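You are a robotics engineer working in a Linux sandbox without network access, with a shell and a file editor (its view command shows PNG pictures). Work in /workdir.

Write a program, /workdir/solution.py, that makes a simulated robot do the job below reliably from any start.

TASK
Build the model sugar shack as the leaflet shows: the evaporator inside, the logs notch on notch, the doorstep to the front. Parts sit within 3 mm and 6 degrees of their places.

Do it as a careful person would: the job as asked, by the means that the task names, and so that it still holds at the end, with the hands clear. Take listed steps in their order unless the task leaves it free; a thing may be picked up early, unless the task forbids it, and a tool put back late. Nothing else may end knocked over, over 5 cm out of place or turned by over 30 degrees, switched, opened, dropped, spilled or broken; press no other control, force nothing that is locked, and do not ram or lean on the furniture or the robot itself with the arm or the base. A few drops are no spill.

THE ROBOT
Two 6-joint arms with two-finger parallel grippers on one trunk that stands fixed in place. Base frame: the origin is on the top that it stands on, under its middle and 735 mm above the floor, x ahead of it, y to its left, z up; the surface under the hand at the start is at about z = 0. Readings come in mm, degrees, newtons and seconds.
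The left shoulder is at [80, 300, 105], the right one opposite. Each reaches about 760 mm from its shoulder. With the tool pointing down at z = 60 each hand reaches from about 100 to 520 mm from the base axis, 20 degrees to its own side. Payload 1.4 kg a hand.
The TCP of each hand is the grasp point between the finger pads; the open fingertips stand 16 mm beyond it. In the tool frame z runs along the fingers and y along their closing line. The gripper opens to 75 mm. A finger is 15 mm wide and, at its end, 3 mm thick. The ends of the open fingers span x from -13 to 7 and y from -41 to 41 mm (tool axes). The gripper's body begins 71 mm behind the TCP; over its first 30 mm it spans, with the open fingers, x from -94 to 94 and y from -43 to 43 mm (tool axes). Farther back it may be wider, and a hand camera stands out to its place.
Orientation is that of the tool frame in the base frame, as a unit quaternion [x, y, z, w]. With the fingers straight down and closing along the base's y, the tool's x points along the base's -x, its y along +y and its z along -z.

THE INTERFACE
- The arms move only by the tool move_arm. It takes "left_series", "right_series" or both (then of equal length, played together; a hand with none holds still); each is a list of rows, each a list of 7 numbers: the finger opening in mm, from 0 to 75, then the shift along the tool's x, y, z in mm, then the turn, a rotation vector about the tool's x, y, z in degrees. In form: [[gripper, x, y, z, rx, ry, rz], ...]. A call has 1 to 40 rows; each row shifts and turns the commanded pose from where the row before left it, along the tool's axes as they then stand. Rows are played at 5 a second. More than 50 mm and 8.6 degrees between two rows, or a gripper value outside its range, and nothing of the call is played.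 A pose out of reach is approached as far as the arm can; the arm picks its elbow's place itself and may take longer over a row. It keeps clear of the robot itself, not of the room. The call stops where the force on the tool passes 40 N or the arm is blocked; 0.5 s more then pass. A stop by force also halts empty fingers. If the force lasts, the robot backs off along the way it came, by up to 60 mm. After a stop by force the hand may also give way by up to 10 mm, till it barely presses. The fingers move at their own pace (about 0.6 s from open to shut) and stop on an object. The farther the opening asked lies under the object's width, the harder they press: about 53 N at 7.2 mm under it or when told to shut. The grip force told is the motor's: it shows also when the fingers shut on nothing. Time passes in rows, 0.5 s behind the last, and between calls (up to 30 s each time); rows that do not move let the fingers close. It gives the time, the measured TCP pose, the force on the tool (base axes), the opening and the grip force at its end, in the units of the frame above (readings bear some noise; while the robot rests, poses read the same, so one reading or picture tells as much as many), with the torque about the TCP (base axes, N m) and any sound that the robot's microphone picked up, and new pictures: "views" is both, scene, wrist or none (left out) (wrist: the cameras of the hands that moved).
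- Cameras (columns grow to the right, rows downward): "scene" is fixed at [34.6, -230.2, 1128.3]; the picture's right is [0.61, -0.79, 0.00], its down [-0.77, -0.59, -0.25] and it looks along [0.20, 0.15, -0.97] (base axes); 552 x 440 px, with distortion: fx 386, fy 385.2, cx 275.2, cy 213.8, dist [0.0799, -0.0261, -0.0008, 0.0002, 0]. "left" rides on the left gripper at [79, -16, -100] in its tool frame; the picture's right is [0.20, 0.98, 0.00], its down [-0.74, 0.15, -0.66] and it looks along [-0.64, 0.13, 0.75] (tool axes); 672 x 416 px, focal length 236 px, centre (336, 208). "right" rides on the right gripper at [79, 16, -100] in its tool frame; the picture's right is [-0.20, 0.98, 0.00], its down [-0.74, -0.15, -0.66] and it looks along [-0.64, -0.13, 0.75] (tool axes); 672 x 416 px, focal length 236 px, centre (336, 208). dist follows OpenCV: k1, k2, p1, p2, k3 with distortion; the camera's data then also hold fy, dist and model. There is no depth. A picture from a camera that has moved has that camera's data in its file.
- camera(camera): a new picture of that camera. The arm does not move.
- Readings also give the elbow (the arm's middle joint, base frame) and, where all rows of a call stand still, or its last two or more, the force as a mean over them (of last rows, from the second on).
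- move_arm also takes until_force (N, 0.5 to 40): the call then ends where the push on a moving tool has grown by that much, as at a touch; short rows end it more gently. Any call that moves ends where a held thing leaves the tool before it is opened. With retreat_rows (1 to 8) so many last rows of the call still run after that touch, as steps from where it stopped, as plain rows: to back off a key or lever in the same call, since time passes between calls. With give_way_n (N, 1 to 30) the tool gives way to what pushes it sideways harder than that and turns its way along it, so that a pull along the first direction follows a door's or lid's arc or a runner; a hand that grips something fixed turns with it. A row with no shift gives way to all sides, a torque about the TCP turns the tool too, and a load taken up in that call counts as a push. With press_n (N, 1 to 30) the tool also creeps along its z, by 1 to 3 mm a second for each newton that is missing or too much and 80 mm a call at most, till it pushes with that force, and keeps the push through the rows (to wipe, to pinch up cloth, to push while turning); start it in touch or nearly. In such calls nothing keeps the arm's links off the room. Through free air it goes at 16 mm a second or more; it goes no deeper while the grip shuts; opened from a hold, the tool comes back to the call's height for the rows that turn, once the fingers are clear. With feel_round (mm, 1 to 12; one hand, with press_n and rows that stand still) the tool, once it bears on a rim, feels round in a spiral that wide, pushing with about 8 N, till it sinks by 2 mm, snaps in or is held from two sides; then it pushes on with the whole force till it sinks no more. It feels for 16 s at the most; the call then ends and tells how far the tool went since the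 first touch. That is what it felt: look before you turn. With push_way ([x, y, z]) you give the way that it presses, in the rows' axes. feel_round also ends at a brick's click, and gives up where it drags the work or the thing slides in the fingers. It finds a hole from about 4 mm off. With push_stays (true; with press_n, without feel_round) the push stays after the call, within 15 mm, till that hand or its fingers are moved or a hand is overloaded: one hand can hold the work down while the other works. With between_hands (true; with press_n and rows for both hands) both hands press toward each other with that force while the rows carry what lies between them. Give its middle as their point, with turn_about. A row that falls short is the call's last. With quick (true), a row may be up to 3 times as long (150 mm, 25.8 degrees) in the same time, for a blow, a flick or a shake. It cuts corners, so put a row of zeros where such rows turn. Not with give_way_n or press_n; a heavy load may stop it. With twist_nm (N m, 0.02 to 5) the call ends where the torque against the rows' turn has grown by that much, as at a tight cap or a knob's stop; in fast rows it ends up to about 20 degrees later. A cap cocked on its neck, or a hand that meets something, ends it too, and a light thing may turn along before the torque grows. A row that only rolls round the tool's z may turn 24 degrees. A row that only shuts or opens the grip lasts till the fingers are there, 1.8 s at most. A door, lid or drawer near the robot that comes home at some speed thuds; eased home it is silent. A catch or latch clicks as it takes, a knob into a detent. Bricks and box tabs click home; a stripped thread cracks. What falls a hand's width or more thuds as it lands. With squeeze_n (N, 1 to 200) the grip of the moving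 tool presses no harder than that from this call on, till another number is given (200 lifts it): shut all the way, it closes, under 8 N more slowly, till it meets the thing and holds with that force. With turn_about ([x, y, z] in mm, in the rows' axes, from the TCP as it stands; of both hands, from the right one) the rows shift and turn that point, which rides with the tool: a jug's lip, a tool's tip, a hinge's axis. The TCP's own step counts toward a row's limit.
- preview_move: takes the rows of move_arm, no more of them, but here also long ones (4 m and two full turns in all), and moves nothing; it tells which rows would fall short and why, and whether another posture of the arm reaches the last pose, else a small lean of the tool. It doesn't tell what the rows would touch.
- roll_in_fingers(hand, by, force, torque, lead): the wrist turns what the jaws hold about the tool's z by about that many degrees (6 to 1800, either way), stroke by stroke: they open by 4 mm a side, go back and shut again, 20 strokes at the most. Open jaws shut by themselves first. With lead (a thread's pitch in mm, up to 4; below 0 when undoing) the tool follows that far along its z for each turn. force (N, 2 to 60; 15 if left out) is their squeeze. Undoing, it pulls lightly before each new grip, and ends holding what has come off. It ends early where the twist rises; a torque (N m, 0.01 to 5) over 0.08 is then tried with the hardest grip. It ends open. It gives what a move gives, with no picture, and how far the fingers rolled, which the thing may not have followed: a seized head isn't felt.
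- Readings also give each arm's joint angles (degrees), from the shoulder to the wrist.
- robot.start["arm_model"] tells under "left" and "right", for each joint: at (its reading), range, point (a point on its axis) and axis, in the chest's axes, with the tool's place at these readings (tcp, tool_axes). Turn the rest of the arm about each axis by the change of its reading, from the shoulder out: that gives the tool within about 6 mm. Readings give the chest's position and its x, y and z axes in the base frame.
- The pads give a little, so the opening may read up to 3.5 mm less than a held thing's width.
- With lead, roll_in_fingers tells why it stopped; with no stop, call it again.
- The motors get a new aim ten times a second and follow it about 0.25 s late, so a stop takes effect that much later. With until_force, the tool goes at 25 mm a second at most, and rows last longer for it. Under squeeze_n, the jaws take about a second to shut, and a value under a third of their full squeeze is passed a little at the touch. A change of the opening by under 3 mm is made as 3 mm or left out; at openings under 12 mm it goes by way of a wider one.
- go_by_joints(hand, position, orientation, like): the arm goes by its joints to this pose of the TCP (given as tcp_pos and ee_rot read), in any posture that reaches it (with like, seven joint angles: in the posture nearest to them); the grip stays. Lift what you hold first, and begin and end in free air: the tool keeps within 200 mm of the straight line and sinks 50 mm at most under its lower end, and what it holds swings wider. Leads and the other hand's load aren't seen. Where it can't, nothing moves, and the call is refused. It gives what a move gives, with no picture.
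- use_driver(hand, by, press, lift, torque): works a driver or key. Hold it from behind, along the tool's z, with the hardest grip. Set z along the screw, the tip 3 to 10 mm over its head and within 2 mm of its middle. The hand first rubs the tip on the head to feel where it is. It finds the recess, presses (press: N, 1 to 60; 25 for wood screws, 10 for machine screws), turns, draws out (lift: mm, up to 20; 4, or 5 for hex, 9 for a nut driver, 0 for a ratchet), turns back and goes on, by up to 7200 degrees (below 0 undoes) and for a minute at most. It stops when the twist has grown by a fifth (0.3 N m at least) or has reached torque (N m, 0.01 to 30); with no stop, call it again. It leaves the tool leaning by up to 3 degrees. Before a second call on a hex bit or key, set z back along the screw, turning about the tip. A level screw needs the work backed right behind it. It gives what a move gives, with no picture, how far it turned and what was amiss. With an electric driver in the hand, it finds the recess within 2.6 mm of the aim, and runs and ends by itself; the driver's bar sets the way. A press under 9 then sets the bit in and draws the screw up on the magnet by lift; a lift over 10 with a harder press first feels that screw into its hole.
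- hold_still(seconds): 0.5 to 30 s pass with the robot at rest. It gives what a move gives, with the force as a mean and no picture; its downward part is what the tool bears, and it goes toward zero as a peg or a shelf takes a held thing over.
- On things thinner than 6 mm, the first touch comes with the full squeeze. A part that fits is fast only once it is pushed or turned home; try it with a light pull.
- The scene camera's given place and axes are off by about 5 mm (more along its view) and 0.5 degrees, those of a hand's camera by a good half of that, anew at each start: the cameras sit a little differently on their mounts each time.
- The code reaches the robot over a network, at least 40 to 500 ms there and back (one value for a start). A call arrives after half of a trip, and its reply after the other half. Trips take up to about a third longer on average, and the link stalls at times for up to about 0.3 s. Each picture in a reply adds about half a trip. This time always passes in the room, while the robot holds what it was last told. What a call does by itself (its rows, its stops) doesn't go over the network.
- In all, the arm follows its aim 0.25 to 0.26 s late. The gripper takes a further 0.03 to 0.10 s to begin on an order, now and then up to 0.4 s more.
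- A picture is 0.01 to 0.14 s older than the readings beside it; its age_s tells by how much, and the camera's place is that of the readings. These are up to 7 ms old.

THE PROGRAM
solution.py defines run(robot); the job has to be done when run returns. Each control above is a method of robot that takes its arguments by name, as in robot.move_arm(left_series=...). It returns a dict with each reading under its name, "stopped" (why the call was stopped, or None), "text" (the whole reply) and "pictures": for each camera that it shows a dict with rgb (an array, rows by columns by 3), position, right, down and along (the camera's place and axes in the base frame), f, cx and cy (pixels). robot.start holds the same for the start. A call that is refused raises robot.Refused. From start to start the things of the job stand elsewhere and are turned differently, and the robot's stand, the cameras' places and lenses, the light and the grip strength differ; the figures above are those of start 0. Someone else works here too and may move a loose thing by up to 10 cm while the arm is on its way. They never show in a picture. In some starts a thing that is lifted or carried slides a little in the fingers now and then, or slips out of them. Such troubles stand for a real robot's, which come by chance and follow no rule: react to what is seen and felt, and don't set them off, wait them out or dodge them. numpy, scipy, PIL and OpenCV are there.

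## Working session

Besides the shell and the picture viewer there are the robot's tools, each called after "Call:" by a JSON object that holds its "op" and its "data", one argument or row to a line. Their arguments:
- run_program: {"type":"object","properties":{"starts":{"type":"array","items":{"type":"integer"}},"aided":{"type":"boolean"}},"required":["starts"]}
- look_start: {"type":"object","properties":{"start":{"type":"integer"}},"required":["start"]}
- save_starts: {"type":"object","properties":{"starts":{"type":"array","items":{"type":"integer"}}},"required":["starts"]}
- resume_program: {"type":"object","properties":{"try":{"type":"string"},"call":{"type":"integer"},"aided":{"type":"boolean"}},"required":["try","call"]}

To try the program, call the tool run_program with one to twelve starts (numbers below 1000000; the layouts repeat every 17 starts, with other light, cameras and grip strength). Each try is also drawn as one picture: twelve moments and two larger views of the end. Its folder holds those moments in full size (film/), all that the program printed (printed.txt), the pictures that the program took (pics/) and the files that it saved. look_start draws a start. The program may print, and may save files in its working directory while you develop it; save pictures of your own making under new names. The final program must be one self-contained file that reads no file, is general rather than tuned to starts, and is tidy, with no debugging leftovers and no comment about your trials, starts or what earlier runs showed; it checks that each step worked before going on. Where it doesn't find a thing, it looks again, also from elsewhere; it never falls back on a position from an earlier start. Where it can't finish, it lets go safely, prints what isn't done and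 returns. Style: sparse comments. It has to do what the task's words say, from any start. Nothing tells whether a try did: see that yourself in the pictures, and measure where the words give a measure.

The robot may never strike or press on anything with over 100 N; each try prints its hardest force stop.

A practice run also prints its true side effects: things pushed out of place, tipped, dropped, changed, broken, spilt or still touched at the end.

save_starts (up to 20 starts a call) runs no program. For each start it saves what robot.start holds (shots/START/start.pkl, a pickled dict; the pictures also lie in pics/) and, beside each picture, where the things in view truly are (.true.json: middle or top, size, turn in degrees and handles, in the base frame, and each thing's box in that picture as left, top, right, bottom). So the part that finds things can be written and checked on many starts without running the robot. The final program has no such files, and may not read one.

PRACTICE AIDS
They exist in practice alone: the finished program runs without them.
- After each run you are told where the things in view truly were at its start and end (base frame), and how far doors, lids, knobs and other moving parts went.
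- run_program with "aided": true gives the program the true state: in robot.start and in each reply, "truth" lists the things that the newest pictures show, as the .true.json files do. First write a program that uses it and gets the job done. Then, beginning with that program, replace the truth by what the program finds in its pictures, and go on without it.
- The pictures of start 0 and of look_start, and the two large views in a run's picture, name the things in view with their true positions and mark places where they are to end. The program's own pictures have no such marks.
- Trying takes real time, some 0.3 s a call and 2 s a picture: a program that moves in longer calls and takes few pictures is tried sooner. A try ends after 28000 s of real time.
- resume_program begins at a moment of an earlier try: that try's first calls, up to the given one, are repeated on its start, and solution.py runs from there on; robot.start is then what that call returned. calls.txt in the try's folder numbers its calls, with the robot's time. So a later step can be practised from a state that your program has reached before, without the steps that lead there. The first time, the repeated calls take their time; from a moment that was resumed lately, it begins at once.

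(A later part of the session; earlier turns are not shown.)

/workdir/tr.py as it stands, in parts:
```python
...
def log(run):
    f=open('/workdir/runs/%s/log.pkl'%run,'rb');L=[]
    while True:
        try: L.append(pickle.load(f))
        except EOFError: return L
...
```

```bash
cd /workdir && cat sn.py snap.py tr.py sm.py t51.py t45.py t55.py ed.py lib.py; ls runs | tail -30
```

```text
import os;os.environ.setdefault('OMP_NUM_THREADS','1');os.environ.setdefault('OPENBLAS_NUM_THREADS','1')
import lib,snap
from lib import *
from mont import mont
from replay import draw,yaw
def get(run,n):
    s=Fit(**snap.load(vars(lib),'/workdir/runs/%s/snap/%03d.pkl'%(run,n)));s.picture['rgb']=cv2.imdecode(s.picture['rgb'],1);s.S=s.B.scene
    s.arm=next((a for a in s.S.arms if a.camera is s.camera),None);return s
def tw(T): v=pose_twist(T);return np.r_[v[:3],np.degrees(v[3:])]
def werr(A,T): return np.r_[A[:3,3]-T[:3,3],np.degrees(Rotation.from_matrix(A[:3,:3]@T[:3,:3].T).as_rotvec())]
def crop(view,fit,s=4,pad=25,dots=True,size=None):
    P=fit.edges['pixels'];lo=np.maximum(P.min(0)-pad,0).astype(int);hi=np.minimum(P.max(0)+pad,(view.width,view.height)).astype(int)
    if size: s=size/(hi-lo).max()
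    im=cv2.resize(view.rgb[lo[1]:hi[1],lo[0]:hi[0],::-1].astype(np.uint8),None,fx=s,fy=s,interpolation=cv2.INTER_CUBIC)
    if dots:
        for p,m in zip(P,fit.matched): cv2.circle(im,tuple(np.int32(((p-lo+.5)*s-.5)*16)),20,(255,255,0) if m else (255,0,255),-1,cv2.LINE_AA,4)
    im=im[::-1,::-1]
    if size: im=np.pad(im,((0,size+2-im.shape[0]),(0,size+2-im.shape[1]),(0,0)))
    return im.copy()
import pickle,numpy as np,glob,io,os,cv2
def dump(g,obj,path):
    names={id(v):k for k,v in g.items() if isinstance(v,(g['Kind'],g['Shape'],type)) and k[0]!='_' and (k.isupper() or k in('Builder','Scene','Thing','Arm','Chain','Frame','Belief','Step','Shape','Kind'))}
    class P(pickle.Pickler):
        def persistent_id(s,o):
            if id(o) in names: return names[id(o)]
            if isinstance(o,g['View']) or type(o).__name__=='Count': return 'none'
    with open(path,'wb') as f: P(f,4).dump(obj)
def load(g,path):
    class U(pickle.Unpickler):
        def persistent_load(s,k): return None if k=='none' else g[k]
    with open(path,'rb') as f: return U(f).load()
import pickle,sys,numpy as np
def log(run):
    f=open('/workdir/runs/%s/log.pkl'%run,'rb');L=[]
    while True:
        try: L.append(pickle.load(f))
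        except EOFError: return L
def moves(run):
    "changes of things lying on the table"
    seen={}
    for i,(n,kw,o) in enumerate(log(run)):
        for t in o.get('truth') or []:
            c=np.array(t['centre']);key=(t['name'],*np.round(c).astype(int).tolist(),round(t['yaw']),t['tilt'])
            if key not in seen:
                near=[k for k in seen if k[0]==key[0] and np.abs(np.subtract(k[1:4],key[1:4])).max()<=1 and k[5]==key[5]]
                if not near and t['foot_top_z'][0]<2 and i: print(i,'t%.0f'%o['time_s'],key)
            seen[key]=i
if __name__=='__main__':
    for r in sys.argv[1:]:
        print(r,[(t['name'],t['centre'],t['tilt']) for t in log(r)[0][2]['truth'] if t['tilt']]);moves(r)
import re,sys,glob,numpy as np
V=lambda s:[np.array(x.split(),float) for x in re.findall(r'\[([-\d. e]+)\]',s)]
for d in sorted(sum([glob.glob('runs/%s*'%a) for a in sys.argv[1:]],[])):
    out=[];last=None
    for l in open(d+'/trace.txt'):
        w=l.split()
        if l.startswith('STEP'):
            if w[1]!=last: out.append(' | %s%s'%(w[2][:2],w[1]))
            last=w[1]
        if ' PLAN' in l: out.append(' %s%s%s'%('L' if ' left' in l else 'R',re.search(r'tilt (\d+)',l)[1],'' if 'spot None' in l else '*'))
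        if 'LOWER' in l: out.append(' ok' if 'True' in l else ' x%.0f'%V(l)[0][2])
        if 'CHECK' in l and 'False' in l: out.append(' BAD')
        if 'TROUBLE' in l: out.append(' !'+''.join(x[0] for x in w[-6:-2]))
        if 'SEARCH' in l and last: out.append(' S')
        if 'Traceback' in l: out.append(' CRASH')
        if l.startswith('END'): out.append(' END '+w[1])
    s=''.join(out);s=re.sub(r'\| (..\d+) ([LR]\d+) ok (?=\||END)','',s)
    print(d[5:],s[:int(700)])
import re,glob,sys,numpy as np,collections
R=collections.defaultdict(list)
for d in sorted(sum([glob.glob('runs/%s*'%a) for a in sys.argv[1:]],[])):
    last={}
    for l in open(d+'/trace.txt'):
        if l.startswith('  TRUTH base'):
            for m in re.finditer(r' (\d+):(-?\d+),(-?\d+),(-?\d+)',l): last[int(m[1])]=[int(v) for v in m.groups()[1:]]
    for k,v in last.items():
        if abs(v[2])<2 or k>15: R[k].append(v)
for k in sorted(R): v=np.array(R[k]);print(k,len(v),v.mean(0).round(1),v.std(0).round(1),np.linalg.norm(v,axis=1).max().round(1))
import re,glob,numpy as np,collections
V=lambda s:[np.array(x.split(),float) for x in re.findall(r'\[([-\d. e]+)\]',s)]
R=collections.defaultdict(list)
for d in sorted(glob.glob('runs/022*')):
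    step=None;C=[];low=None
    for l in open(d+'/trace.txt'):
        w=l.split()
        if l.startswith('STEP'): step=int(w[1]);name=w[2];C=[]
        if 'LOWER' in l: low=V(l)[0][2]
        if 'look #' in l: n=w[1]
        if 'CHECK' in l: C.append((w[1],w[2],w[3],w[4],V(l)[0].round(0).astype(int).tolist()))
        if l.startswith('  TRUTH base'):
            m=re.search(r' %d:(\S+)'%step,l);t=m and m[1]
            R[name].append((low,float(C[0][1][1:]) if C else 0))
            if C and (C[0][0]=='False' or float(C[0][1][1:])<.8 or low>1.5 or (t and ('t' in t and int(t.split('t')[1]) not in (1,179) or abs(int(t.split('/')[0].split(',')[2]))>1))): print(d[9:],step,name,n,'low %.1f'%low,'true',t,' | '.join('%s %s %s %s'%(c[1],c[2],c[3],str(c[4]).replace(' ','')) for c in C[::2]),C[0][0])
            C=[]
for k,v in R.items(): v=np.array(v);print(k,len(v),'low',np.percentile(v[:,0],[0,10,50,90,100]).round(1),'match',np.percentile(v[:,1],[0,10,50,90]).round(2))
from sn import *
from tr import log
L=log('023_start14');T=L[0][2]['truth']
for n in (1,2,11,12,13,15):
    s=get('023_start14',n);S=s.S;print(n)
    for a in S.arms:
        print('  ',a.side,a.flaws[:6],'foot',tw(a.foot.local),'sd cam',np.sqrt(np.diag(S.belief.doubt(a.camera.jacobian())))*[1,1,1,57,57,57],a.camera.local[:3,3])
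    print('  ',[(t.kind.name[:3],*(t.placed()[:2,3]-min((x['centre'] for x in T),key=lambda c:np.linalg.norm(c-t.placed()[:3,3]))[:2]).round().tolist()) for t in S.things if t.kind in (BASE,LONG_LOG,SHORT_LOG,ROOF,GABLE)])
def sub(f,a,b,n=1):
    s=open(f).read();assert s.count(a)>=1,(f,a);assert n==0 or s.count(a)==n,(f,a,s.count(a));open(f,'w').write(s.replace(a,b))
def between(f,a,b,new):
    s=open(f).read();i=s.index(a);j=s.index(b,i+1) if b else len(s);open(f,'w').write(s[:i]+new+s[j:])
GEO,B,V,K,A,P,G,H=['/workdir/src/%s.py'%n for n in 'a_geom b_parts c1_vision d_belief e_arm f_plan g_scene h_job'.split()]
import glob
for _f in sorted(glob.glob('/workdir/src/*.py')): exec(compile(open(_f).read(),_f,'exec'))
np.set_printoptions(precision=2,suppress=True,linewidth=200)
017_start0
018_start0
018_start5
019_start9
020_start5
021_start5
022_start0
022_start1
022_start10
022_start12
022_start13
022_start15
022_start16
022_start2
022_start3
022_start5
022_start7
022_start9
023_start0
023_start10
023_start11
023_start12
023_start14
023_start15
023_start16
023_start3
023_start4
023_start5
023_start6
023_start8
```

```bash
cd /workdir && python3 t51.py 023; for s in 15 4 8; do echo == $s; grep -E "^STEP|TRUTH base|SEATS" runs/023_start$s/trace.txt | cut -c1-200 | tail -42; done
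```

```text
1 3 [ 0.  -0.3 -1. ] [0.8 0.9 0. ] 1.7
2 12 [-0.2  0.1  0. ] [0.7 0.5 0. ] 2.0
3 12 [0.1 0.2 0. ] [0.6 0.6 0. ] 1.4
4 12 [0.  0.2 0. ] [1.  0.7 0. ] 2.0
5 12 [0.2 0.2 0. ] [0.6 0.7 0. ] 1.4
6 12 [-0.1  0.3  0. ] [0.9 0.7 0. ] 2.0
7 12 [0.4 0.1 0. ] [0.8 0.8 0. ] 2.0
8 12 [-0.1  0.2  0. ] [1. 1. 0.] 2.2
9 12 [0.2 0.  0. ] [0.7 0.8 0. ] 2.2
10 12 [0.2 0.5 0. ] [0.9 1.3 0. ] 3.2
11 12 [0.1 0.2 0. ] [0.9 0.8 0. ] 2.2
12 12 [ 0.3  0.3 -1. ] [0.9 1.  0. ] 2.4
13 12 [ 0.3  0.4 -1. ] [1.2 1.1 0. ] 3.0
14 12 [-0.2  0.2 -0.2] [1.1 1.3 0.4] 3.6
15 12 [ 0.4  0.1 -0.2] [0.9 1.2 0.4] 2.4
16 12 [0.4 0.2 0.1] [1.4 1.4 0.3] 3.6
17 8 [-0.2 -0.1  0. ] [1.4 1.3 0. ] 3.0
== 15
STEP 8 long log t520 call 421
  SEATS 5:0.5,-0.3,-0.1 6:-0.3,0.0,-0.2 7:0.1,-0.3,-0.1 8:0.7,0.3,-0.2
  TRUTH base [394.0, 14.0] 113.0 2:0,-1,0 3:0,0,0 4:-1,-1,0 5:0,0,0 6:0,-1,0 7:1,-1,0 8:1,0,0
STEP 9 long log t565 call 465
  SEATS 6:0.3,0.0,-0.1 7:-0.2,-0.3,-0.0 8:0.8,0.3,-0.2 9:0.5,0.1,-0.1
  TRUTH base [394.0, 14.0] 113.0 2:0,-1,0 3:0,0,0 4:-1,-1,0 5:0,0,0 6:1,0,0 7:1,0,0 8:1,1,0 9:1,-1,0
STEP 10 short log t605 call 504
  SEATS 7:-0.2,-0.4,-0.0 8:0.2,0.4,-0.4 9:0.2,-0.2,-0.0 10:-0.1,0.5,-0.1
  TRUTH base [394.0, 14.0] 113.0 2:0,-1,0 3:0,0,0 4:-1,-1,0 5:0,0,0 6:0,-1,0 7:1,0,0 8:1,0,0 9:0,0,0 10:-1,0,0
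STEP 11 short log t647 call 543
  SEATS 8:0.3,0.5,-0.3 9:0.5,-0.1,-0.2 10:-0.2,0.6,-0.1 11:-0.3,0.3,-0.1
  TRUTH base [394.0, 14.0] 113.0 2:0,-1,0 3:0,0,0 4:-1,-1,0 5:0,0,0 6:0,-1,0 7:1,0,0 8:1,0,0 9:0,0,0 10:-1,0,0 11:-1,1,0
STEP 12 long log t695 call 587
  SEATS 9:0.5,-0.1,-0.2 10:-0.2,0.5,-0.2 11:-0.4,0.2,-0.0 12:0.8,0.1,-0.4
  TRUTH base [394.0, 14.0] 113.0 2:0,-1,0 3:0,0,0 4:-1,-1,0 5:0,0,0 6:0,-1,0 7:1,0,0 8:1,0,0 9:0,0,0 10:0,0,0 11:0,0,0 12:1,0,0
STEP 13 long log t739 call 627
  SEATS 10:-0.1,0.5,-0.4 11:-0.8,0.1,-0.1 12:0.8,0.0,-0.4 13:0.4,-0.2,-0.2
  TRUTH base [394.0, 14.0] 113.0 2:0,-1,0 3:0,0,0 4:-1,-1,0 5:0,0,0 6:0,-1,0 7:1,0,0 8:0,0,0 9:0,0,0 10:0,0,0 11:0,0,0 12:0,0,0 13:1,-1,0
STEP 14 gable t777 call 663
  SEATS 11:-0.8,0.1,-0.1 12:-0.6,-0.1,-0.7 13:0.3,-0.5,-0.5 14:0.3,0.9,-0.1
  TRUTH base [394.0, 14.0] 113.0 2:0,-1,0 3:0,0,0 4:-1,-1,0 5:0,0,0 6:0,-1,0 7:1,0,0 8:0,0,0 9:0,0,0 10:0,0,0 11:0,0,0 12:0,0,0 13:0,0,0 14:0,1,0
STEP 15 gable t830 call 710
  SEATS 12:-0.4,0.2,-0.5 13:0.4,0.1,-0.7 14:0.3,0.9,-0.1 15:0.1,0.3,-0.1
  TRUTH base [394.0, 14.0] 113.0 2:0,-1,0 3:0,0,0 4:-1,-1,0 5:0,0,0 6:0,-1,0 7:1,0,0 8:0,0,0 9:0,0,0 10:0,0,0 11:0,0,0 12:0,0,0 13:0,1,0 14:0,1,0 15:1,1,0
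STEP 16 roof t879 call 756
STEP 16 roof t915 call 788
STEP 16 roof t1044 call 921
STEP 16 roof t1146 call 1036
  SEATS 13:0.4,0.1,-0.7 14:-1.1,-0.7,0.0 15:0.1,0.3,-0.1 16:-0.2,-0.2,-0.0
  TRUTH base [394.0, 14.0] 113.0 2:0,-1,0 3:0,0,0 4:0,-1,0 5:0,-1,0 6:0,-1,0 7:1,-1,0 8:0,-1,0 9:0,-1,0 10:0,-3,0 11:-1,-1,0 12:-1,-2,-1 13:-1,-2,-1 15:-1,-2,0 16:-2,-3,0
STEP 17 cupola t1190 call 1082
STEP 17 cupola t1236 call 1118
  SEATS 14:-1.1,-0.7,0.0 15:0.1,0.3,-0.1 16:-0.8,-0.9,0.1 17:-0.0,-0.2,0.0
  TRUTH base [394.0, 14.0] 113.0 2:0,-1,0 3:0,0,0 4:0,-1,0 5:0,-1,0 6:0,-1,0 7:1,-1,0 8:0,-1,0 9:0,-1,0 10:0,-3,0 11:-1,-1,0 12:-1,-2,-1 13:-1,-2,-1 14:-2,-3,0 15:-1,-2,0 16:-2,-3,0
STEP 18 barrel t1291 call 1166
  SEATS 15:0.1,0.3,-0.1 16:-0.8,-0.9,0.1 17:0.0,-0.2,0.0 18:-0.1,-0.2,0.0
  TRUTH base [394.0, 14.0] 113.0 2:0,-1,0 3:0,0,0 4:0,-1,0 5:0,-1,0 6:0,-1,0 7:1,-1,0 8:0,-1,0 9:0,-1,0 10:0,-3,0 11:-1,-1,0 12:-1,-2,-1 13:-1,-2,-1 15:-1,-2,0 16:-2,-3,0 17:-1,-2,0
STEP 19 chimney t1342 call 1209
STEP 19 chimney t1387 call 1246
STEP 19 chimney t1506 call 1358
  SEATS 16:-0.8,-0.9,0.1 17:-0.0,-0.2,0.0 18:-0.0,-0.2,0.0 19:0.7,0.5,0.2
  TRUTH base [394.0, 14.0] 113.0 2:0,-1,0 3:0,0,0 4:0,-1,0 5:0,-1,0 6:0,-1,0 7:1,-1,0 8:0,-1,0 9:0,-1,0 10:-1,-2,0 11:-1,-1,0 12:-1,-2,-1 13:-2,-2,-1 15:-1,-2,0 16:-2,-3,0 17:-1,-2,0
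== 4
STEP 7 short log t556 call 391
  SEATS 4:0.4,0.1,-0.0 5:-0.3,0.0,-0.1 6:-0.2,0.1,-0.1 7:-0.0,0.5,-0.3
  TRUTH base [245.0, -76.0] 46.0 2:-1,1,0 3:1,1,0 4:0,1,0 5:0,1,0 6:-1,1,0 7:1,1,0
STEP 8 long log t600 call 430
  SEATS 5:-0.3,-0.0,-0.1 6:0.1,-0.4,-0.1 7:-0.1,0.4,-0.1 8:-0.6,0.3,0.1
  TRUTH base [245.0, -76.0] 46.0 2:-1,1,0 3:1,1,0 4:0,1,0 5:0,1,0 6:0,0,0 7:1,1,0 8:-1,1,0
STEP 9 long log t647 call 470
  SEATS 6:0.0,-0.3,-0.1 7:-0.3,0.0,-0.2 8:-0.7,0.3,0.0 9:-0.6,-0.2,-0.1
  TRUTH base [245.0, -76.0] 46.0 2:-1,1,0 3:1,1,0 4:0,1,0 5:0,1,0 6:-1,1,0 7:1,1,0 8:-1,1,0 9:0,1,0
STEP 10 short log t694 call 514
  SEATS 7:-0.3,0.0,-0.2 8:-0.5,0.5,0.1 9:-0.7,-0.2,-0.1 10:0.2,0.8,-0.4
  TRUTH base [245.0, -76.0] 46.0 2:-1,1,0 3:1,1,0 4:0,1,0 5:0,1,0 6:-1,1,0 7:1,1,0 8:-1,1,0 9:0,1,0 10:-1,3,0
STEP 11 short log t738 call 551
STEP 11 short log t782 call 585
  SEATS 8:-0.2,0.4,0.1 9:-0.7,0.2,-0.1 10:0.2,0.8,-0.4 11:-0.4,-0.6,-0.1
  TRUTH base [245.0, -76.0] 46.0 2:-1,1,0 3:1,1,0 4:0,1,0 5:0,1,0 6:-1,1,0 7:1,1,0 8:-1,1,0 9:0,1,0 10:-1,3,0 11:-1,1,0
STEP 12 long log t854 call 636
  SEATS 9:-0.7,0.2,-0.1 10:0.5,0.7,-0.2 11:-0.6,-0.3,-0.1 12:-0.1,-0.1,-0.0
  TRUTH base [245.0, -76.0] 46.0 2:-1,1,0 3:1,1,0 4:0,1,0 5:0,1,0 6:-1,1,0 7:1,1,0 8:-1,1,0 9:0,1,0 10:0,2,0 11:-1,1,0 12:-1,1,0
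STEP 13 long log t911 call 682
  SEATS 10:0.6,0.8,-0.2 11:-0.8,-0.5,-0.1 12:-0.2,-0.2,-0.0 13:-0.0,-0.2,-0.1
  TRUTH base [245.0, -76.0] 46.0 2:-1,1,0 3:1,1,0 4:0,1,0 5:0,1,0 6:-1,1,0 7:1,1,0 8:-1,1,0 9:0,1,0 10:0,2,0 11:-1,1,0 12:-1,1,0 13:0,1,0
STEP 14 gable t954 call 721
  SEATS 11:-0.8,-0.5,-0.1 12:-0.8,0.1,-0.1 13:-0.2,0.2,-0.5 14:0.2,-0.2,0.2
  TRUTH base [245.0, -76.0] 46.0 2:-1,1,0 3:1,1,0 4:0,1,0 5:0,1,0 6:-1,1,0 7:1,1,0 8:-1,1,0 9:0,1,0 10:0,2,0 11:-1,1,0 12:-1,1,0 13:0,1,0 14:1,1,0
STEP 15 gable t1012 call 769
  SEATS 12:-0.2,-0.2,-0.2 13:-0.3,0.2,-0.2 14:0.3,-0.3,0.2 15:-0.1,0.0,-0.2
  TRUTH base [245.0, -76.0] 46.0 2:-1,1,0 3:1,1,0 4:0,1,0 5:0,1,0 6:-1,1,0 7:1,1,0 8:-1,1,0 9:0,1,0 10:0,2,0 11:-1,1,0 12:-1,1,0 13:0,1,0 14:1,1,0 15:1,1,0
STEP 16 roof t1065 call 814
STEP 16 roof t1190 call 932
  SEATS 13:-0.3,0.2,-0.3 14:0.3,-0.2,0.2 15:-0.6,-0.3,-0.2 16:0.5,-0.1,-0.0
  TRUTH base [245.0, -76.0] 46.0 2:-1,1,0 3:1,1,0 4:0,1,0 5:0,1,0 6:-1,1,0 7:0,2,0 8:-1,1,0 9:0,1,0 10:1,3,0 11:-1,1,0 12:0,2,-1 13:0,2,-1 14:0,2,0 15:1,2,0 16:2,2,0
STEP 17 cupola t1286 call 1031
  SEATS 14:0.3,-0.3,0.2 15:-0.6,-0.3,-0.2 16:0.6,0.1,0.1 17:-0.1,0.2,-0.2
  TRUTH base [245.0, -76.0] 46.0 2:-1,1,0 3:1,1,0 4:0,1,0 5:0,1,0 6:-1,1,0 7:0,2,0 8:-1,1,0 9:0,1,0 10:1,3,0 11:-1,1,0 12:0,2,-1 13:0,2,-1 14:0,2,0 15:1,2,0 16:2,2,0
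STEP 18 barrel t1336 call 1075
STEP 18 barrel t1353 call 1083
  SEATS 15:-0.6,-0.3,-0.2 16:0.6,0.1,0.1 17:-0.1,0.2,-0.2 18:0.1,-0.3,-0.0
  TRUTH base [245.0, -76.0] 46.0 2:-1,1,0 3:1,1,0 4:0,1,0 5:0,1,0 6:-1,1,0 7:0,2,0 8:-1,1,0 9:0,1,0 10:1,3,0 11:-1,1,0 12:0,2,-1 13:0,2,-1 14:0,2,0 15:1,2,0 16:2,2,0
STEP 19 chimney t1426 call 1128
  SEATS 16:0.6,0.1,0.1 17:-0.1,0.2,-0.2 18:0.1,-0.3,-0.0 19:-0.6,-0.6,-0.3
  TRUTH base [245.0, -76.0] 46.0 2:-1,1,0 3:1,1,0 4:0,1,0 5:0,1,0 6:-1,1,0 7:0,2,0 8:-1,1,0 9:0,1,0 10:1,3,0 11:-1,1,0 12:0,2,-1 13:0,2,-1 14:0,2,0 15:1,2,0 16:2,2,0
== 8
  SEATS 3:-0.2,0.1,-0.2 4:0.4,0.3,0.0 5:-0.1,0.2,-0.1 6:0.5,-0.4,-0.1
  TRUTH base [260.0, 20.0] 107.0 2:1,0,0 3:1,0,0 4:1,0,0 5:1,0,0 6:1,0,0
STEP 7 short log t475 call 363
  SEATS 4:0.5,0.2,-0.2 5:0.0,0.1,-0.2 6:0.6,-0.4,-0.1 7:0.3,-0.6,-0.3
  TRUTH base [260.0, 20.0] 107.0 2:1,0,0 3:1,0,0 4:1,0,0 5:1,0,0 6:1,0,0 7:2,0,0
STEP 8 long log t520 call 401
  SEATS 5:0.0,0.1,-0.2 6:0.7,-0.2,-0.3 7:0.2,-0.4,-0.3 8:0.5,0.5,0.2
  TRUTH base [260.0, 20.0] 107.0 2:1,0,0 3:1,0,0 4:1,0,0 5:1,0,0 6:1,0,0 7:1,0,0 8:0,1,0
STEP 9 long log t563 call 436
  SEATS 6:0.5,0.0,-0.2 7:0.0,-0.3,-0.3 8:0.5,0.6,0.2 9:-0.1,0.3,-0.0
  TRUTH base [260.0, 20.0] 107.0 2:1,0,0 3:1,0,0 4:1,0,0 5:1,0,0 6:1,0,0 7:1,0,0 8:0,1,0 9:0,0,0
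STEP 10 short log t600 call 470
  SEATS 7:-0.0,-0.3,-0.3 8:0.2,0.7,0.1 9:0.3,0.3,0.2 10:0.0,-0.1,-0.2
  TRUTH base [260.0, 20.0] 107.0 2:1,0,0 3:1,0,0 4:1,0,0 5:1,0,0 6:1,0,0 7:1,0,0 8:0,0,0 9:0,0,0 10:1,0,0
STEP 11 short log t642 call 508
  SEATS 8:0.0,0.5,-0.2 9:0.4,0.1,-0.2 10:-0.0,-0.1,-0.2 11:-0.3,-0.8,-0.4
  TRUTH base [260.0, 20.0] 107.0 2:1,0,0 3:1,0,0 4:1,0,0 5:1,0,0 6:1,0,0 7:1,0,0 8:1,0,0 9:0,0,0 10:1,0,0 11:1,-1,0
STEP 12 long log t690 call 551
STEP 12 long log t741 call 584
  SEATS 9:0.4,0.1,-0.2 10:0.1,-0.2,-0.4 11:-0.4,-0.8,-0.4 12:0.3,0.4,-0.0
  TRUTH base [260.0, 20.0] 107.0 2:1,0,0 3:1,0,0 4:1,0,0 5:1,0,0 6:1,0,0 7:1,0,0 8:1,0,0 9:0,0,0 10:1,0,0 11:1,0,0 12:1,1,0
STEP 13 long log t805 call 632
  SEATS 10:0.2,-0.2,-0.3 11:-0.5,-0.5,-0.4 12:0.3,0.5,-0.0 13:0.6,0.3,-0.2
  TRUTH base [260.0, 20.0] 107.0 2:1,0,0 3:1,0,0 4:1,0,0 5:1,0,0 6:1,0,0 7:1,0,0 8:1,0,0 9:0,0,0 10:1,0,0 11:1,0,0 12:1,1,0 13:2,1,0
STEP 14 gable t852 call 675
  SEATS 11:-0.5,-0.5,-0.4 12:0.6,0.8,0.0 13:0.6,0.4,-0.3 14:0.5,0.8,0.0
  TRUTH base [260.0, 20.0] 107.0 2:1,0,0 3:1,0,0 4:1,0,0 5:1,0,0 6:1,0,0 7:1,0,0 8:1,0,0 9:0,0,0 10:2,1,0 11:1,0,0 12:1,1,0 13:2,1,0 14:2,2,0
STEP 15 gable t906 call 721
  SEATS 12:-0.1,0.8,-0.2 13:0.4,0.8,-0.4 14:0.4,0.8,0.0 15:0.2,1.1,-0.3
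  TRUTH base [260.0, 20.0] 107.0 2:1,0,0 3:1,0,0 4:1,0,0 5:1,0,0 6:1,0,0 7:1,0,0 8:1,0,0 9:0,0,0 10:2,1,0 11:1,0,0 12:1,1,0 13:2,1,0 14:2,2,0 15:3,2,0
STEP 16 roof t954 call 767
  SEATS 13:0.4,0.8,-0.4 14:0.4,0.8,0.0 15:0.3,1.0,-0.2 16:0.2,0.0,0.1
  TRUTH base [260.0, 20.0] 107.0 2:1,0,0 3:1,0,0 4:1,0,0 5:1,0,0 6:1,0,0 7:1,0,0 8:1,0,0 9:0,0,0 10:1,0,0 11:1,0,0 12:2,0,-1 13:2,0,-1 14:1,0,0 15:2,1,0 16:2,0,0
STEP 17 cupola t1016 call 831
  SEATS 14:0.4,0.9,0.0 15:0.3,1.0,-0.2 16:0.4,0.1,0.2 17:0.4,-0.0,-0.2
  TRUTH base [260.0, 20.0] 107.0 1:1,-1,-1 3:1,0,0 4:1,0,0 5:1,0,0 6:1,0,0 7:1,0,0 8:1,0,0 9:0,0,0 11:1,0,0 12:2,0,-1 13:2,0,-1 14:1,0,0 15:2,1,0 16:2,0,0 17:3,0,0
STEP 18 barrel t1070 call 880
  SEATS 15:0.3,1.0,-0.2 16:0.4,0.1,0.2 17:0.4,-0.0,-0.2 18:-0.2,0.3,0.0
  TRUTH base [260.0, 20.0] 107.0 1:1,-1,-1 3:1,0,0 4:1,0,0 5:1,0,0 6:1,0,0 7:1,0,0 8:1,0,0 9:0,0,0 11:1,0,0 12:2,0,-1 13:2,0,-1 14:1,0,0 15:2,1,0 16:2,0,0 17:3,0,0
STEP 19 chimney t1124 call 927
  SEATS 16:0.4,0.1,0.2 17:0.4,-0.0,-0.2 18:-0.2,0.3,0.0 19:-1.3,0.1,-0.2
  TRUTH base [260.0, 20.0] 107.0 1:1,-1,-1 3:1,0,0 4:1,0,0 5:1,0,0 6:1,0,0 7:1,0,0 8:1,0,0 9:0,0,0 11:1,0,0 12:2,0,-1 13:2,0,-1 14:1,0,0 15:2,1,0 16:2,0,0 17:3,0,0
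```

```bash
cd /workdir && python3 - <<'E'
from tr import log
L=log('023_start15')
n,kw,o=[l for l in L if l[2].get('truth')][-1]
for t in o['truth']: print(t)
E
ls runs/023_start15 | head -20; cat runs/023_start15/printed.txt | tail -30
```

```text
{'name': 'model base', 'centre': [394.0, 14.0, 15.0], 'size': [224.0, 148.0, 31.0], 'yaw': 113.0, 'tilt': 0, 'foot_top_z': [0.0, 31.0]}
{'name': 'short log', 'centre': [372.0, 68.0, 31.0], 'size': [110.0, 18.0, 18.0], 'yaw': 23.0, 'tilt': 0, 'foot_top_z': [22.0, 40.0]}
{'name': 'short log', 'centre': [374.0, 67.0, 67.0], 'size': [110.0, 18.0, 18.0], 'yaw': 22.0, 'tilt': 0, 'foot_top_z': [58.0, 75.0]}
{'name': 'long log', 'centre': [425.0, 31.0, 58.0], 'size': [150.0, 18.0, 18.0], 'yaw': -67.0, 'tilt': 0, 'foot_top_z': [49.0, 66.0]}
{'name': 'long log', 'centre': [362.0, 5.0, 58.0], 'size': [150.0, 18.0, 18.0], 'yaw': -67.0, 'tilt': 0, 'foot_top_z': [49.0, 66.0]}
{'name': 'short log', 'centre': [413.0, -32.0, 31.0], 'size': [110.0, 18.0, 18.0], 'yaw': -157.0, 'tilt': 0, 'foot_top_z': [22.0, 40.0]}
{'name': 'short log', 'centre': [372.0, 68.0, 49.0], 'size': [110.0, 18.0, 18.0], 'yaw': 23.0, 'tilt': 0, 'foot_top_z': [40.0, 58.0]}
{'name': 'long log', 'centre': [425.0, 31.0, 40.0], 'size': [150.0, 18.0, 18.0], 'yaw': -67.0, 'tilt': 0, 'foot_top_z': [31.0, 49.0]}
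{'name': 'long log', 'centre': [426.0, 30.0, 75.0], 'size': [150.0, 18.0, 18.0], 'yaw': -68.0, 'tilt': 0, 'foot_top_z': [67.0, 84.0]}
{'name': 'short log', 'centre': [414.0, -31.0, 49.0], 'size': [110.0, 18.0, 18.0], 'yaw': -157.0, 'tilt': 0, 'foot_top_z': [40.0, 58.0]}
{'name': 'short log', 'centre': [415.0, -32.0, 67.0], 'size': [110.0, 18.0, 18.0], 'yaw': 23.0, 'tilt': 0, 'foot_top_z': [58.0, 75.0]}
{'name': 'long log', 'centre': [362.0, 5.0, 40.0], 'size': [150.0, 18.0, 18.0], 'yaw': -67.0, 'tilt': 0, 'foot_top_z': [31.0, 49.0]}
{'name': 'long log', 'centre': [364.0, 4.0, 75.0], 'size': [150.0, 18.0, 18.0], 'yaw': -68.0, 'tilt': 0, 'foot_top_z': [67.0, 84.0]}
{'name': 'gable', 'centre': [416.0, -32.0, 100.0], 'size': [18.0, 110.0, 49.0], 'yaw': -68.0, 'tilt': 0, 'foot_top_z': [76.0, 124.0]}
{'name': 'red roof', 'centre': [396.0, 17.0, 111.0], 'size': [138.0, 128.0, 66.0], 'yaw': -68.0, 'tilt': 0, 'foot_top_z': [79.0, 144.0]}
{'name': 'white cupola', 'centre': [395.0, 18.0, 151.0], 'size': [74.0, 36.0, 30.0], 'yaw': 112.0, 'tilt': 0, 'foot_top_z': [136.0, 166.0]}
calls.txt
film
film.png
log.pkl
ov
pics
printed.txt
snap
solution.py
trace.txt
the roof does not go into its place
the roof does not go into its place
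the chimney does not go into its place
The sugar shack is built.
true offsets 10:-1,-2,0 12:-1,-2,-1 13:-2,-2,-1 14:-2,-3,0 15:-1,-2,0 16:-2,-3,0 17:-1,-2,0
t1561 calls 1418 pics 195
```

```bash
cd /workdir && python3 sm.py 023; awk '/^STEP 16/{f=1} /^STEP 17/{f=0} f' runs/023_start15/trace.txt | grep -v nudge | cut -c1-220 | head -120
```

```text
023_start0  | ga14 R30 x4 x4 ok | ga15 R20 x3 ok | ch19 R20* L20 ok END t1230
023_start10  | lo5 L20 x2 ok | ga14 R20 x3 ok | ga15 R8* L20 ok | cu17 R40 !nwiw S L40 ok | ba18 R0* L30 ok END t1425
023_start11  | lo13 L30 !mtll S L10* L10 ok END t1203
023_start12  | lo13 L10* L10 ok | ga15 R20* L10 ok | ro16 R31 x10 x8 x6 x3 ok END t1266
023_start14  | sh3 L20 !lmhr S L30* !nwiw S L30 !lmhr S L30 !lmhr S L30 !lmhr S L30 !lmhr S L30 ok | lo4 R10 !nwiw S R10 !nwiw S R0 ok | sh7 L20 !lmhr S L30 ok | lo8 R10 !nwiw S R20 !nwiw S R0 ok | sh10 L40 x10 x10 x10 x9 x11 x10 !giip S x10 x10 x10 x10 x10 x10 !giip S L1* S !itbf S R10 !nwiw S R0 !nwiw S !nwiw S R10 !nwiw S !nwiw S R30 !nwiw S !nwiw S R0 ok | sh11 L20 !nwiw S !nwiw S L30 !nwiw S !nwiw S L1* S R0 !lmhr S R0 ok | ga14 R30 x4 ok | ro16 R20 x2 ok | ch19 !itbf S R10* R20 ok END t6286
023_start15  | do0 R0* R20 ok | ro16 R10* L20 x3 x3 x4 x3 x4 x4 !giip x4 x4 x5 x5 x5 x5 !giip L40 ok | cu17 R10* L30 ok | ch19 R30* L30 x9 x8 x6 x8 x8 x8 !giip x8 x6 ok END t1561
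023_start16  | ro16 L30 x3 x3 ok | cu17 R12* L20 ok END t1323
023_start3  | lo5 L0 x3 ok | ba18 R20 x3 x2 ok | ch19 R20* L20 ok END t1396
023_start4  | sh6 L10 !lmhr L10 ok | sh11 L15* R10 ok | ro16 R10 x3 x4 x13 x6 x5 x5 !giip x5 x3 x10 x4 x8 ok | ba18 R30 !nwiw S R30 ok END t1489
023_start5  | ga15 !gtip R24* R10 ok END t1237
023_start6  | ro16 R30 x3 x2 x2 x2 x2 ok END t1443
023_start8  | lo5 L10 !nwiw S L10 ok | lo12 L30* L5 ok | ro16 R20 x2 ok END t1184
STEP 16 roof t879 call 756
 PLAN roof right cost 0.8 at [ 492. -230.   -0.] grasp [ 1.  0. 63.] w 22 22.0 tilt 10 spot [145.  94.  -0.] cpu 0.6
  travel right t885 3 to [ 492. -230.   91.] q [-12.  40.  58.  81.  97.  82.] err [ 0.52  1.29 -0.92]
  grip 42.0 -> 41.8 0.0
  look #113 right call 760 shift [-1.67  0.14  0.18  0.17 -0.29  0.17] bas0.78 roo0.96 + [] - [] ? []
       base shift rel tool [ 1.86 -0.19 -0.4  -0.17  0.28 -0.18]
  grip 12 -> 21.4 48.5
       held fit m0.96 n237 px0.00 tool-axes shift [ 0.47  0.18 -0.65  0.07  0.03  0.15] belief shift [ 0.34  0.1  -0.45  0.05  0.05  0.14]
  look #114 right call 771 shift [ 0.24 -0.19 -0.25  0.05 -0.03 -0.04] bas0.83 roo0.96 + [] - [] ? []
       base shift rel tool [-0.45  0.05  0.1  -0.05  0.03  0.03]
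 PUT call 771
  travel right t903 5 to [145.  93.  84.] q [-79.  31.  73.  68.  93.  29.] err [-0.5  -0.23 -0.07]
       held fit m0.95 n237 px0.24 tool-axes shift [ 0.08  0.04 -0.17  0.13  0.08  0.07] belief shift [0. 0. 0. 0. 0. 0.]
       held fit m0.95 n237 px0.23 tool-axes shift [ 0.1   0.03 -0.21  0.09  0.1   0.07] belief shift [0. 0. 0. 0. 0. 0.]
       held fit m0.95 n237 px0.25 tool-axes shift [ 0.11  0.03 -0.24  0.13  0.1   0.08] belief shift [0. 0. 0. 0. 0. 0.]
  look #115 right call 774 shift [-0.09 -0.96 -0.6   0.01  0.41  0.09] bas0.98 + [] - [] ? []
       base shift rel tool [ 0.6   0.58  2.39 -0.01 -0.41 -0.08]
  felt 1.4 err [-1.42 -0.52  1.34 -0.06  0.02  0.17]
  grip 40 -> 40.4 0.0
  look #116 right call 788 shift [ 0.05  0.21 -0.03 -0.05 -0.2  -0.03] bas0.97 roo0.98 + [] - [] ? []
       base shift rel tool [-0.81  0.03 -0.9   0.05  0.19  0.05]
STEP 16 roof t915 call 788
 PLAN roof left cost 0.5 at [144.  94.   0.] grasp [-2.  0. 63.] w 22 22.0 tilt 20 spot None cpu 0.0
  travel right t923 1 to [ 167. -610.  438.] q [ 70. -12.  62.  62.  90.   0.] err [ 0.36 -0.58 -0.35]
  travel left t929 1 to [144.  95.  93.] q [ 67. -20. 128.  50.  88.  -7.] err [0.5  0.21 0.98]
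  grip 42.0 -> 41.5 0.0
  look #117 left call 794 shift [-1.32  0.14 -1.5  -0.08 -0.27 -0.11] lea1.00 bas0.82 roo0.96 cup0.84 chi0.87 + [] - [] ? []
       base shift rel tool [0.93 0.4  0.2  0.08 0.26 0.11]
  grip 12 -> 21.4 49.8
       held fit m0.95 n223 px0.00 tool-axes shift [ 0.52 -0.61 -0.3   0.06  0.05  0.12] belief shift [ 0.39 -0.45 -0.17  0.1   0.05  0.07]
       held fit m0.96 n226 px0.00 tool-axes shift [ 0.53 -0.56 -0.32  0.12  0.06  0.07] belief shift [ 0.39 -0.45 -0.17  0.1   0.05  0.07]
       held fit m0.96 n225 px0.00 tool-axes shift [ 0.55 -0.6  -0.33  0.09  0.07  0.11] belief shift [ 0.39 -0.45 -0.17  0.1   0.05  0.07]
  look #118 left call 805 shift [ 0.19  0.18 -0.02  0.01 -0.01  0.07] lea1.00 bas0.84 cup0.92 roo0.95 + [] - [] ? []
       base shift rel tool [-0.32 -0.61 -0.01 -0.01  0.01 -0.07]
 PUT call 805
  travel left t946 5 to [389.  19. 160.] q [ 40.  32.  54.  76.  81. -28.] err [-0.58 -0.07 -2.99]
       held fit m0.93 n223 px0.14 tool-axes shift [ 0.1  -0.07 -0.12 -0.06 -0.01 -0.06] belief shift [0. 0. 0. 0. 0. 0.]
       held fit m0.93 n224 px0.15 tool-axes shift [ 0.11 -0.06 -0.14 -0.03  0.01 -0.07] belief shift [0. 0. 0. 0. 0. 0.]
       held fit m0.93 n224 px0.15 tool-axes shift [ 0.11 -0.07 -0.16 -0.05  0.   -0.07] belief shift [0. 0. 0. 0. 0. 0.]
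  look #119 left call 808 shift [ 0.04 -0.2   2.1   0.45  0.    0.23] lea0.98 bas0.79 cup0.91 bar0.97 chi0.96 gab0.96 + [] - [] ? []
       base shift rel tool [ 0.01 -1.02 -2.06 -0.45 -0.   -0.22]
       held fit m0.95 n223 px0.19 tool-axes shift [ 0.03 -0.12 -0.1  -0.08  0.01  0.02] belief shift [0. 0. 0. 0. 0. 0.]
       held fit m0.95 n224 px0.19 tool-axes shift [ 0.02 -0.09 -0.11 -0.03  0.   -0.01] belief shift [0. 0. 0. 0. 0. 0.]
       held fit m0.95 n223 px0.18 tool-axes shift [ 0.03 -0.12 -0.12 -0.06  0.01  0.01] belief shift [0. 0. 0. 0. 0. 0.]
  look #120 left call 810 shift [-0.93  0.7  -0.68  0.09  0.06 -0.06] lea1.00 bas0.82 cup0.97 bar1.00 chi0.93 gab0.90 + [] - [] ? []
       base shift rel tool [ 1.13 -0.92  0.69 -0.09 -0.06  0.06]
  felt 3.0 err [-0.84  1.06  2.72  0.06  0.16  0.23]
       held fit m0.95 n223 px0.17 tool-axes shift [ 0.13 -0.13 -0.13 -0.05  0.07 -0.03] belief shift [0. 0. 0. 0. 0. 0.]
       held fit m0.96 n224 px0.18 tool-axes shift [ 0.15 -0.11 -0.15 -0.01  0.09 -0.05] belief shift [0. 0. 0. 0. 0. 0.]
       held fit m0.95 n224 px0.18 tool-axes shift [ 0.16 -0.14 -0.16 -0.04  0.1  -0.04] belief shift [0. 0. 0. 0. 0. 0.]
  look #121 left call 826 shift [-0.44 -0.19  0.33 -0.11 -0.19 -0.07] lea0.98 bas0.90 cup0.95 bar0.98 chi0.98 gab0.96 + [] - [] ? []
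       base shift rel tool [ 0.02  0.53 -0.36  0.11  0.19  0.08]
  LOWER False err [-1.33  0.82  3.13] [ 3.06 -0.05 -0.03  0.15]
  held truth [394.0, 14.0] 113.0 16:0,-1,1/t1
       held fit m0.94 n223 px0.21 tool-axes shift [ 0.05 -0.11 -0.08 -0.13  0.01 -0.02] belief shift [0. 0. 0. 0. 0. 0.]
       held fit m0.95 n224 px0.20 tool-axes shift [ 0.04 -0.07 -0.08 -0.06  0.01 -0.05] belief shift [0. 0. 0. 0. 0. 0.]
       held fit m0.94 n223 px0.21 tool-axes shift [ 0.05 -0.09 -0.1  -0.11  0.01 -0.04] belief shift [0. 0. 0. 0. 0. 0.]
  look #122 left call 828 shift [ 0.21 -0.54  2.04 -0.05 -0.06  0.01] lea0.91 bas0.86 cup0.98 bar0.95 chi0.88 gab0.84 + [] - [] ? []
       base shift rel tool [-0.33  0.71 -2.05  0.05  0.06  0.  ]
  felt 2.6 err [-0.84  0.44  2.36 -0.15 -0.07 -0.  ]
       held fit m0.94 n223 px0.24 tool-axes shift [ 0.12 -0.16 -0.13 -0.12  0.08 -0.02] belief shift [0. 0. 0. 0. 0. 0.]
       held fit m0.93 n223 px0.22 tool-axes shift [ 0.15 -0.13 -0.15 -0.04  0.11 -0.05] belief shift [0. 0. 0. 0. 0. 0.]
       held fit m0.95 n223 px0.24 tool-axes shift [ 0.17 -0.16 -0.16 -0.1   0.12 -0.03] belief shift [0. 0. 0. 0. 0. 0.]
  look #123 left call 846 shift [-0.26 -0.24  0.28 -0.05 -0.21 -0.02] lea0.95 bas0.86 cup0.97 bar1.00 chi0.96 gab0.98 + [] - [] ? []
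       base shift rel tool [-0.2   0.43 -0.29  0.05  0.21  0.04]
  LOWER False err [-1.16  0.13  3.2 ] [ 2.64 -0.2  -0.28 -0.04]
  held truth [394.0, 14.0] 113.0 16:0,-1,1/t1
       held fit m0.95 n223 px0.26 tool-axes shift [ 0.11 -0.11 -0.12 -0.13  0.08 -0.07] belief shift [0. 0. 0. 0. 0. 0.]
       held fit m0.95 n224 px0.24 tool-axes shift [ 0.13 -0.08 -0.14 -0.06  0.1  -0.09] belief shift [0. 0. 0. 0. 0. 0.]
       held fit m0.94 n224 px0.26 tool-axes shift [ 0.14 -0.09 -0.15 -0.09  0.1  -0.09] belief shift [0. 0. 0. 0. 0. 0.]
  look #124 left call 848 shift [-0.11  0.09 -0.54 -0.03 -0.08  0.05] lea1.00 bas0.86 cup0.92 bar0.98 chi0.98 gab0.91 + [] - [] ? []
       base shift rel tool [-0.04  0.11  0.54  0.04  0.08 -0.03]
  felt 3.2 err [-0.38  0.16  2.86 -0.19 -0.01  0.05]
       held fit m0.94 n224 px0.24 tool-axes shift [ 0.11 -0.12 -0.17 -0.04  0.07 -0.08] belief shift [0. 0. 0. 0. 0. 0.]
       held fit m0.93 n224 px0.25 tool-axes shift [ 0.17 -0.12 -0.19  0.01  0.14 -0.08] belief shift [0. 0. 0. 0. 0. 0.]
       held fit m0.94 n223 px0.26 tool-axes shift [ 0.15 -0.14 -0.22 -0.03  0.11 -0.08] belief shift [0. 0. 0. 0. 0. 0.]
  look #125 left call 864 shift [ 0.02  0.42  0.7  -0.03 -0.04  0.11] lea0.95 bas0.84 cup0.97 bar1.00 chi0.93 gab0.94 + [] - [] ? []
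       base shift rel tool [-0.09 -0.24 -0.7   0.03  0.04 -0.09]
  LOWER False err [-0.42  0.48  3.88] [ 3.56 -0.22 -0.05  0.14]
  held truth [394.0, 14.0] 113.0 16:-2,-2,2/t1
       held fit m0.95 n223 px0.26 tool-axes shift [ 0.09 -0.13 -0.14 -0.16  0.05 -0.05] belief shift [0. 0. 0. 0. 0. 0.]
       held fit m0.92 n223 px0.23 tool-axes shift [ 0.1  -0.09 -0.17 -0.07  0.06 -0.08] belief shift [0. 0. 0. 0. 0. 0.]
       held fit m0.94 n223 px0.26 tool-axes shift [ 0.12 -0.12 -0.19 -0.13  0.07 -0.07] belief shift [0. 0. 0. 0. 0. 0.]
  look #126 left call 866 shift [ 0.46  0.84 -0.09  0.09 -0.09  0.11] lea0.93 bas0.84 cup0.94 bar0.98 chi0.97 gab0.83 + [] - [] ? []
       base shift rel tool [-0.65 -0.99  0.09 -0.09  0.09 -0.1 ]
  felt 2.9 err [-0.44 -0.18  2.53 -0.1  -0.19 -0.04]
       held fit m0.95 n223 px0.25 tool-axes shift [ 0.16 -0.11 -0.16 -0.04  0.11 -0.11] belief shift [0. 0. 0. 0. 0. 0.]
       held fit m0.96 n225 px0.25 tool-axes shift [ 0.21 -0.1  -0.19 -0.01  0.15 -0.11] belief shift [0. 0. 0. 0. 0. 0.]
       held fit m0.96 n224 px0.27 tool-axes shift [ 0.22 -0.12 -0.2  -0.04  0.16 -0.11] belief shift [0. 0. 0. 0. 0. 0.]
  look #127 left call 883 shift [ 0.07 -0.15  0.54 -0.04 -0.02  0.03] lea0.91 bas0.87 cup0.94 bar0.98 chi0.93 gab0.93 + [] - [] ? []
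       base shift rel tool [-0.07  0.34 -0.55  0.04  0.02 -0.01]
  LOWER False err [-0.43 -0.42  3.49] [ 3.07 -0.13 -0.22 -0.04]
  held truth [394.0, 14.0] 113.0 16:0,-2,1/t1
       held fit m0.94 n224 px0.26 tool-axes shift [ 0.12 -0.09 -0.16 -0.07  0.07 -0.13] belief shift [0. 0. 0. 0. 0. 0.]
       held fit m0.93 n224 px0.25 tool-axes shift [ 0.14 -0.08 -0.17 -0.03  0.09 -0.12] belief shift [0. 0. 0. 0. 0. 0.]
       held fit m0.93 n224 px0.27 tool-axes shift [ 0.15 -0.08 -0.19 -0.07  0.09 -0.14] belief shift [0. 0. 0. 0. 0. 0.]
  look #128 left call 885 shift [-0.79 -0.69 -0.59 -0.02 -0.06 -0.03] lea1.00 bas0.91 cup0.97 bar0.98 chi0.92 gab0.91 + [] - [] ? []
       base shift rel tool [0.68 0.82 0.59 0.02 0.06 0.04]
  felt 3.9 err [-0.37 -0.24  3.43 -0.36 -0.11  0.11]
       held fit m0.92 n223 px0.28 tool-axes shift [ 0.13 -0.11 -0.15 -0.11  0.08 -0.1 ] belief shift [0. 0. 0. 0. 0. 0.]
       held fit m0.92 n223 px0.26 tool-axes shift [ 0.17 -0.1  -0.16 -0.05  0.12 -0.11] belief shift [0. 0. 0. 0. 0. 0.]
       held fit m0.92 n224 px0.28 tool-axes shift [ 0.17 -0.12 -0.19 -0.1   0.12 -0.11] belief shift [0. 0. 0. 0. 0. 0.]
  look #129 left call 900 shift [-0.53 -0.04  0.37  0.03  0.02  0.08] lea0.98 bas0.87 cup0.94 bar0.95 chi0.88 gab0.89 + [] - [] ? []
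       base shift rel tool [ 0.62  0.05 -0.37 -0.03 -0.02 -0.06]
  LOWER False err [-0.95 -0.38  4.26] [ 3.8  -0.33 -0.1   0.18]
  held truth [394.0, 14.0] 113.0 16:-1,-3,2/t1
       held fit m0.94 n223 px0.24 tool-axes shift [ 0.08 -0.13 -0.09 -0.12  0.06 -0.04] belief shift [0. 0. 0. 0. 0. 0.]
       held fit m0.93 n224 px0.23 tool-axes shift [ 0.1  -0.08 -0.11 -0.04  0.07 -0.08] belief shift [0. 0. 0. 0. 0. 0.]
       held fit m0.95 n223 px0.24 tool-axes shift [ 0.11 -0.11 -0.12 -0.09  0.08 -0.06] belief shift [0. 0. 0. 0. 0. 0.]
  look #130 left call 902 shift [-0.27 -0.26  0.43 -0.03 -0.01 -0.  ] lea0.98 bas0.87 cup0.94 bar1.00 chi0.93 gab0.85 + [] - [] ? []
       base shift rel tool [ 0.29  0.42 -0.43  0.03  0.01  0.02]
  felt 3.3 err [-0.62 -0.29  3.03 -0.19 -0.09 -0.05]
       held fit m0.94 n224 px0.29 tool-axes shift [ 0.15 -0.14 -0.2  -0.12  0.1  -0.09] belief shift [0. 0. 0. 0. 0. 0.]
       held fit m0.94 n224 px0.29 tool-axes shift [ 0.19 -0.12 -0.24 -0.06  0.13 -0.11] belief shift [0. 0. 0. 0. 0. 0.]
       held fit m0.94 n224 px0.33 tool-axes shift [ 0.22 -0.16 -0.3  -0.1   0.16 -0.11] belief shift [0. 0. 0. 0. 0. 0.]
  look #131 left call 919 shift [ 0.83  1.46  0.59  0.   -0.12  0.15] lea0.93 bas0.90 cup0.97 bar0.96 chi0.98 gab0.98 + [] - [] ? []
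       base shift rel tool [-1.13 -1.36 -0.6  -0.    0.13 -0.13]
  LOWER False err [0.17 1.07 4.1 ] [ 3.63 -0.19 -0.22  0.08]
  held truth [394.0, 14.0] 113.0 16:-1,-3,1/t1
 TROUBLE the roof does not go into its place call 921
```

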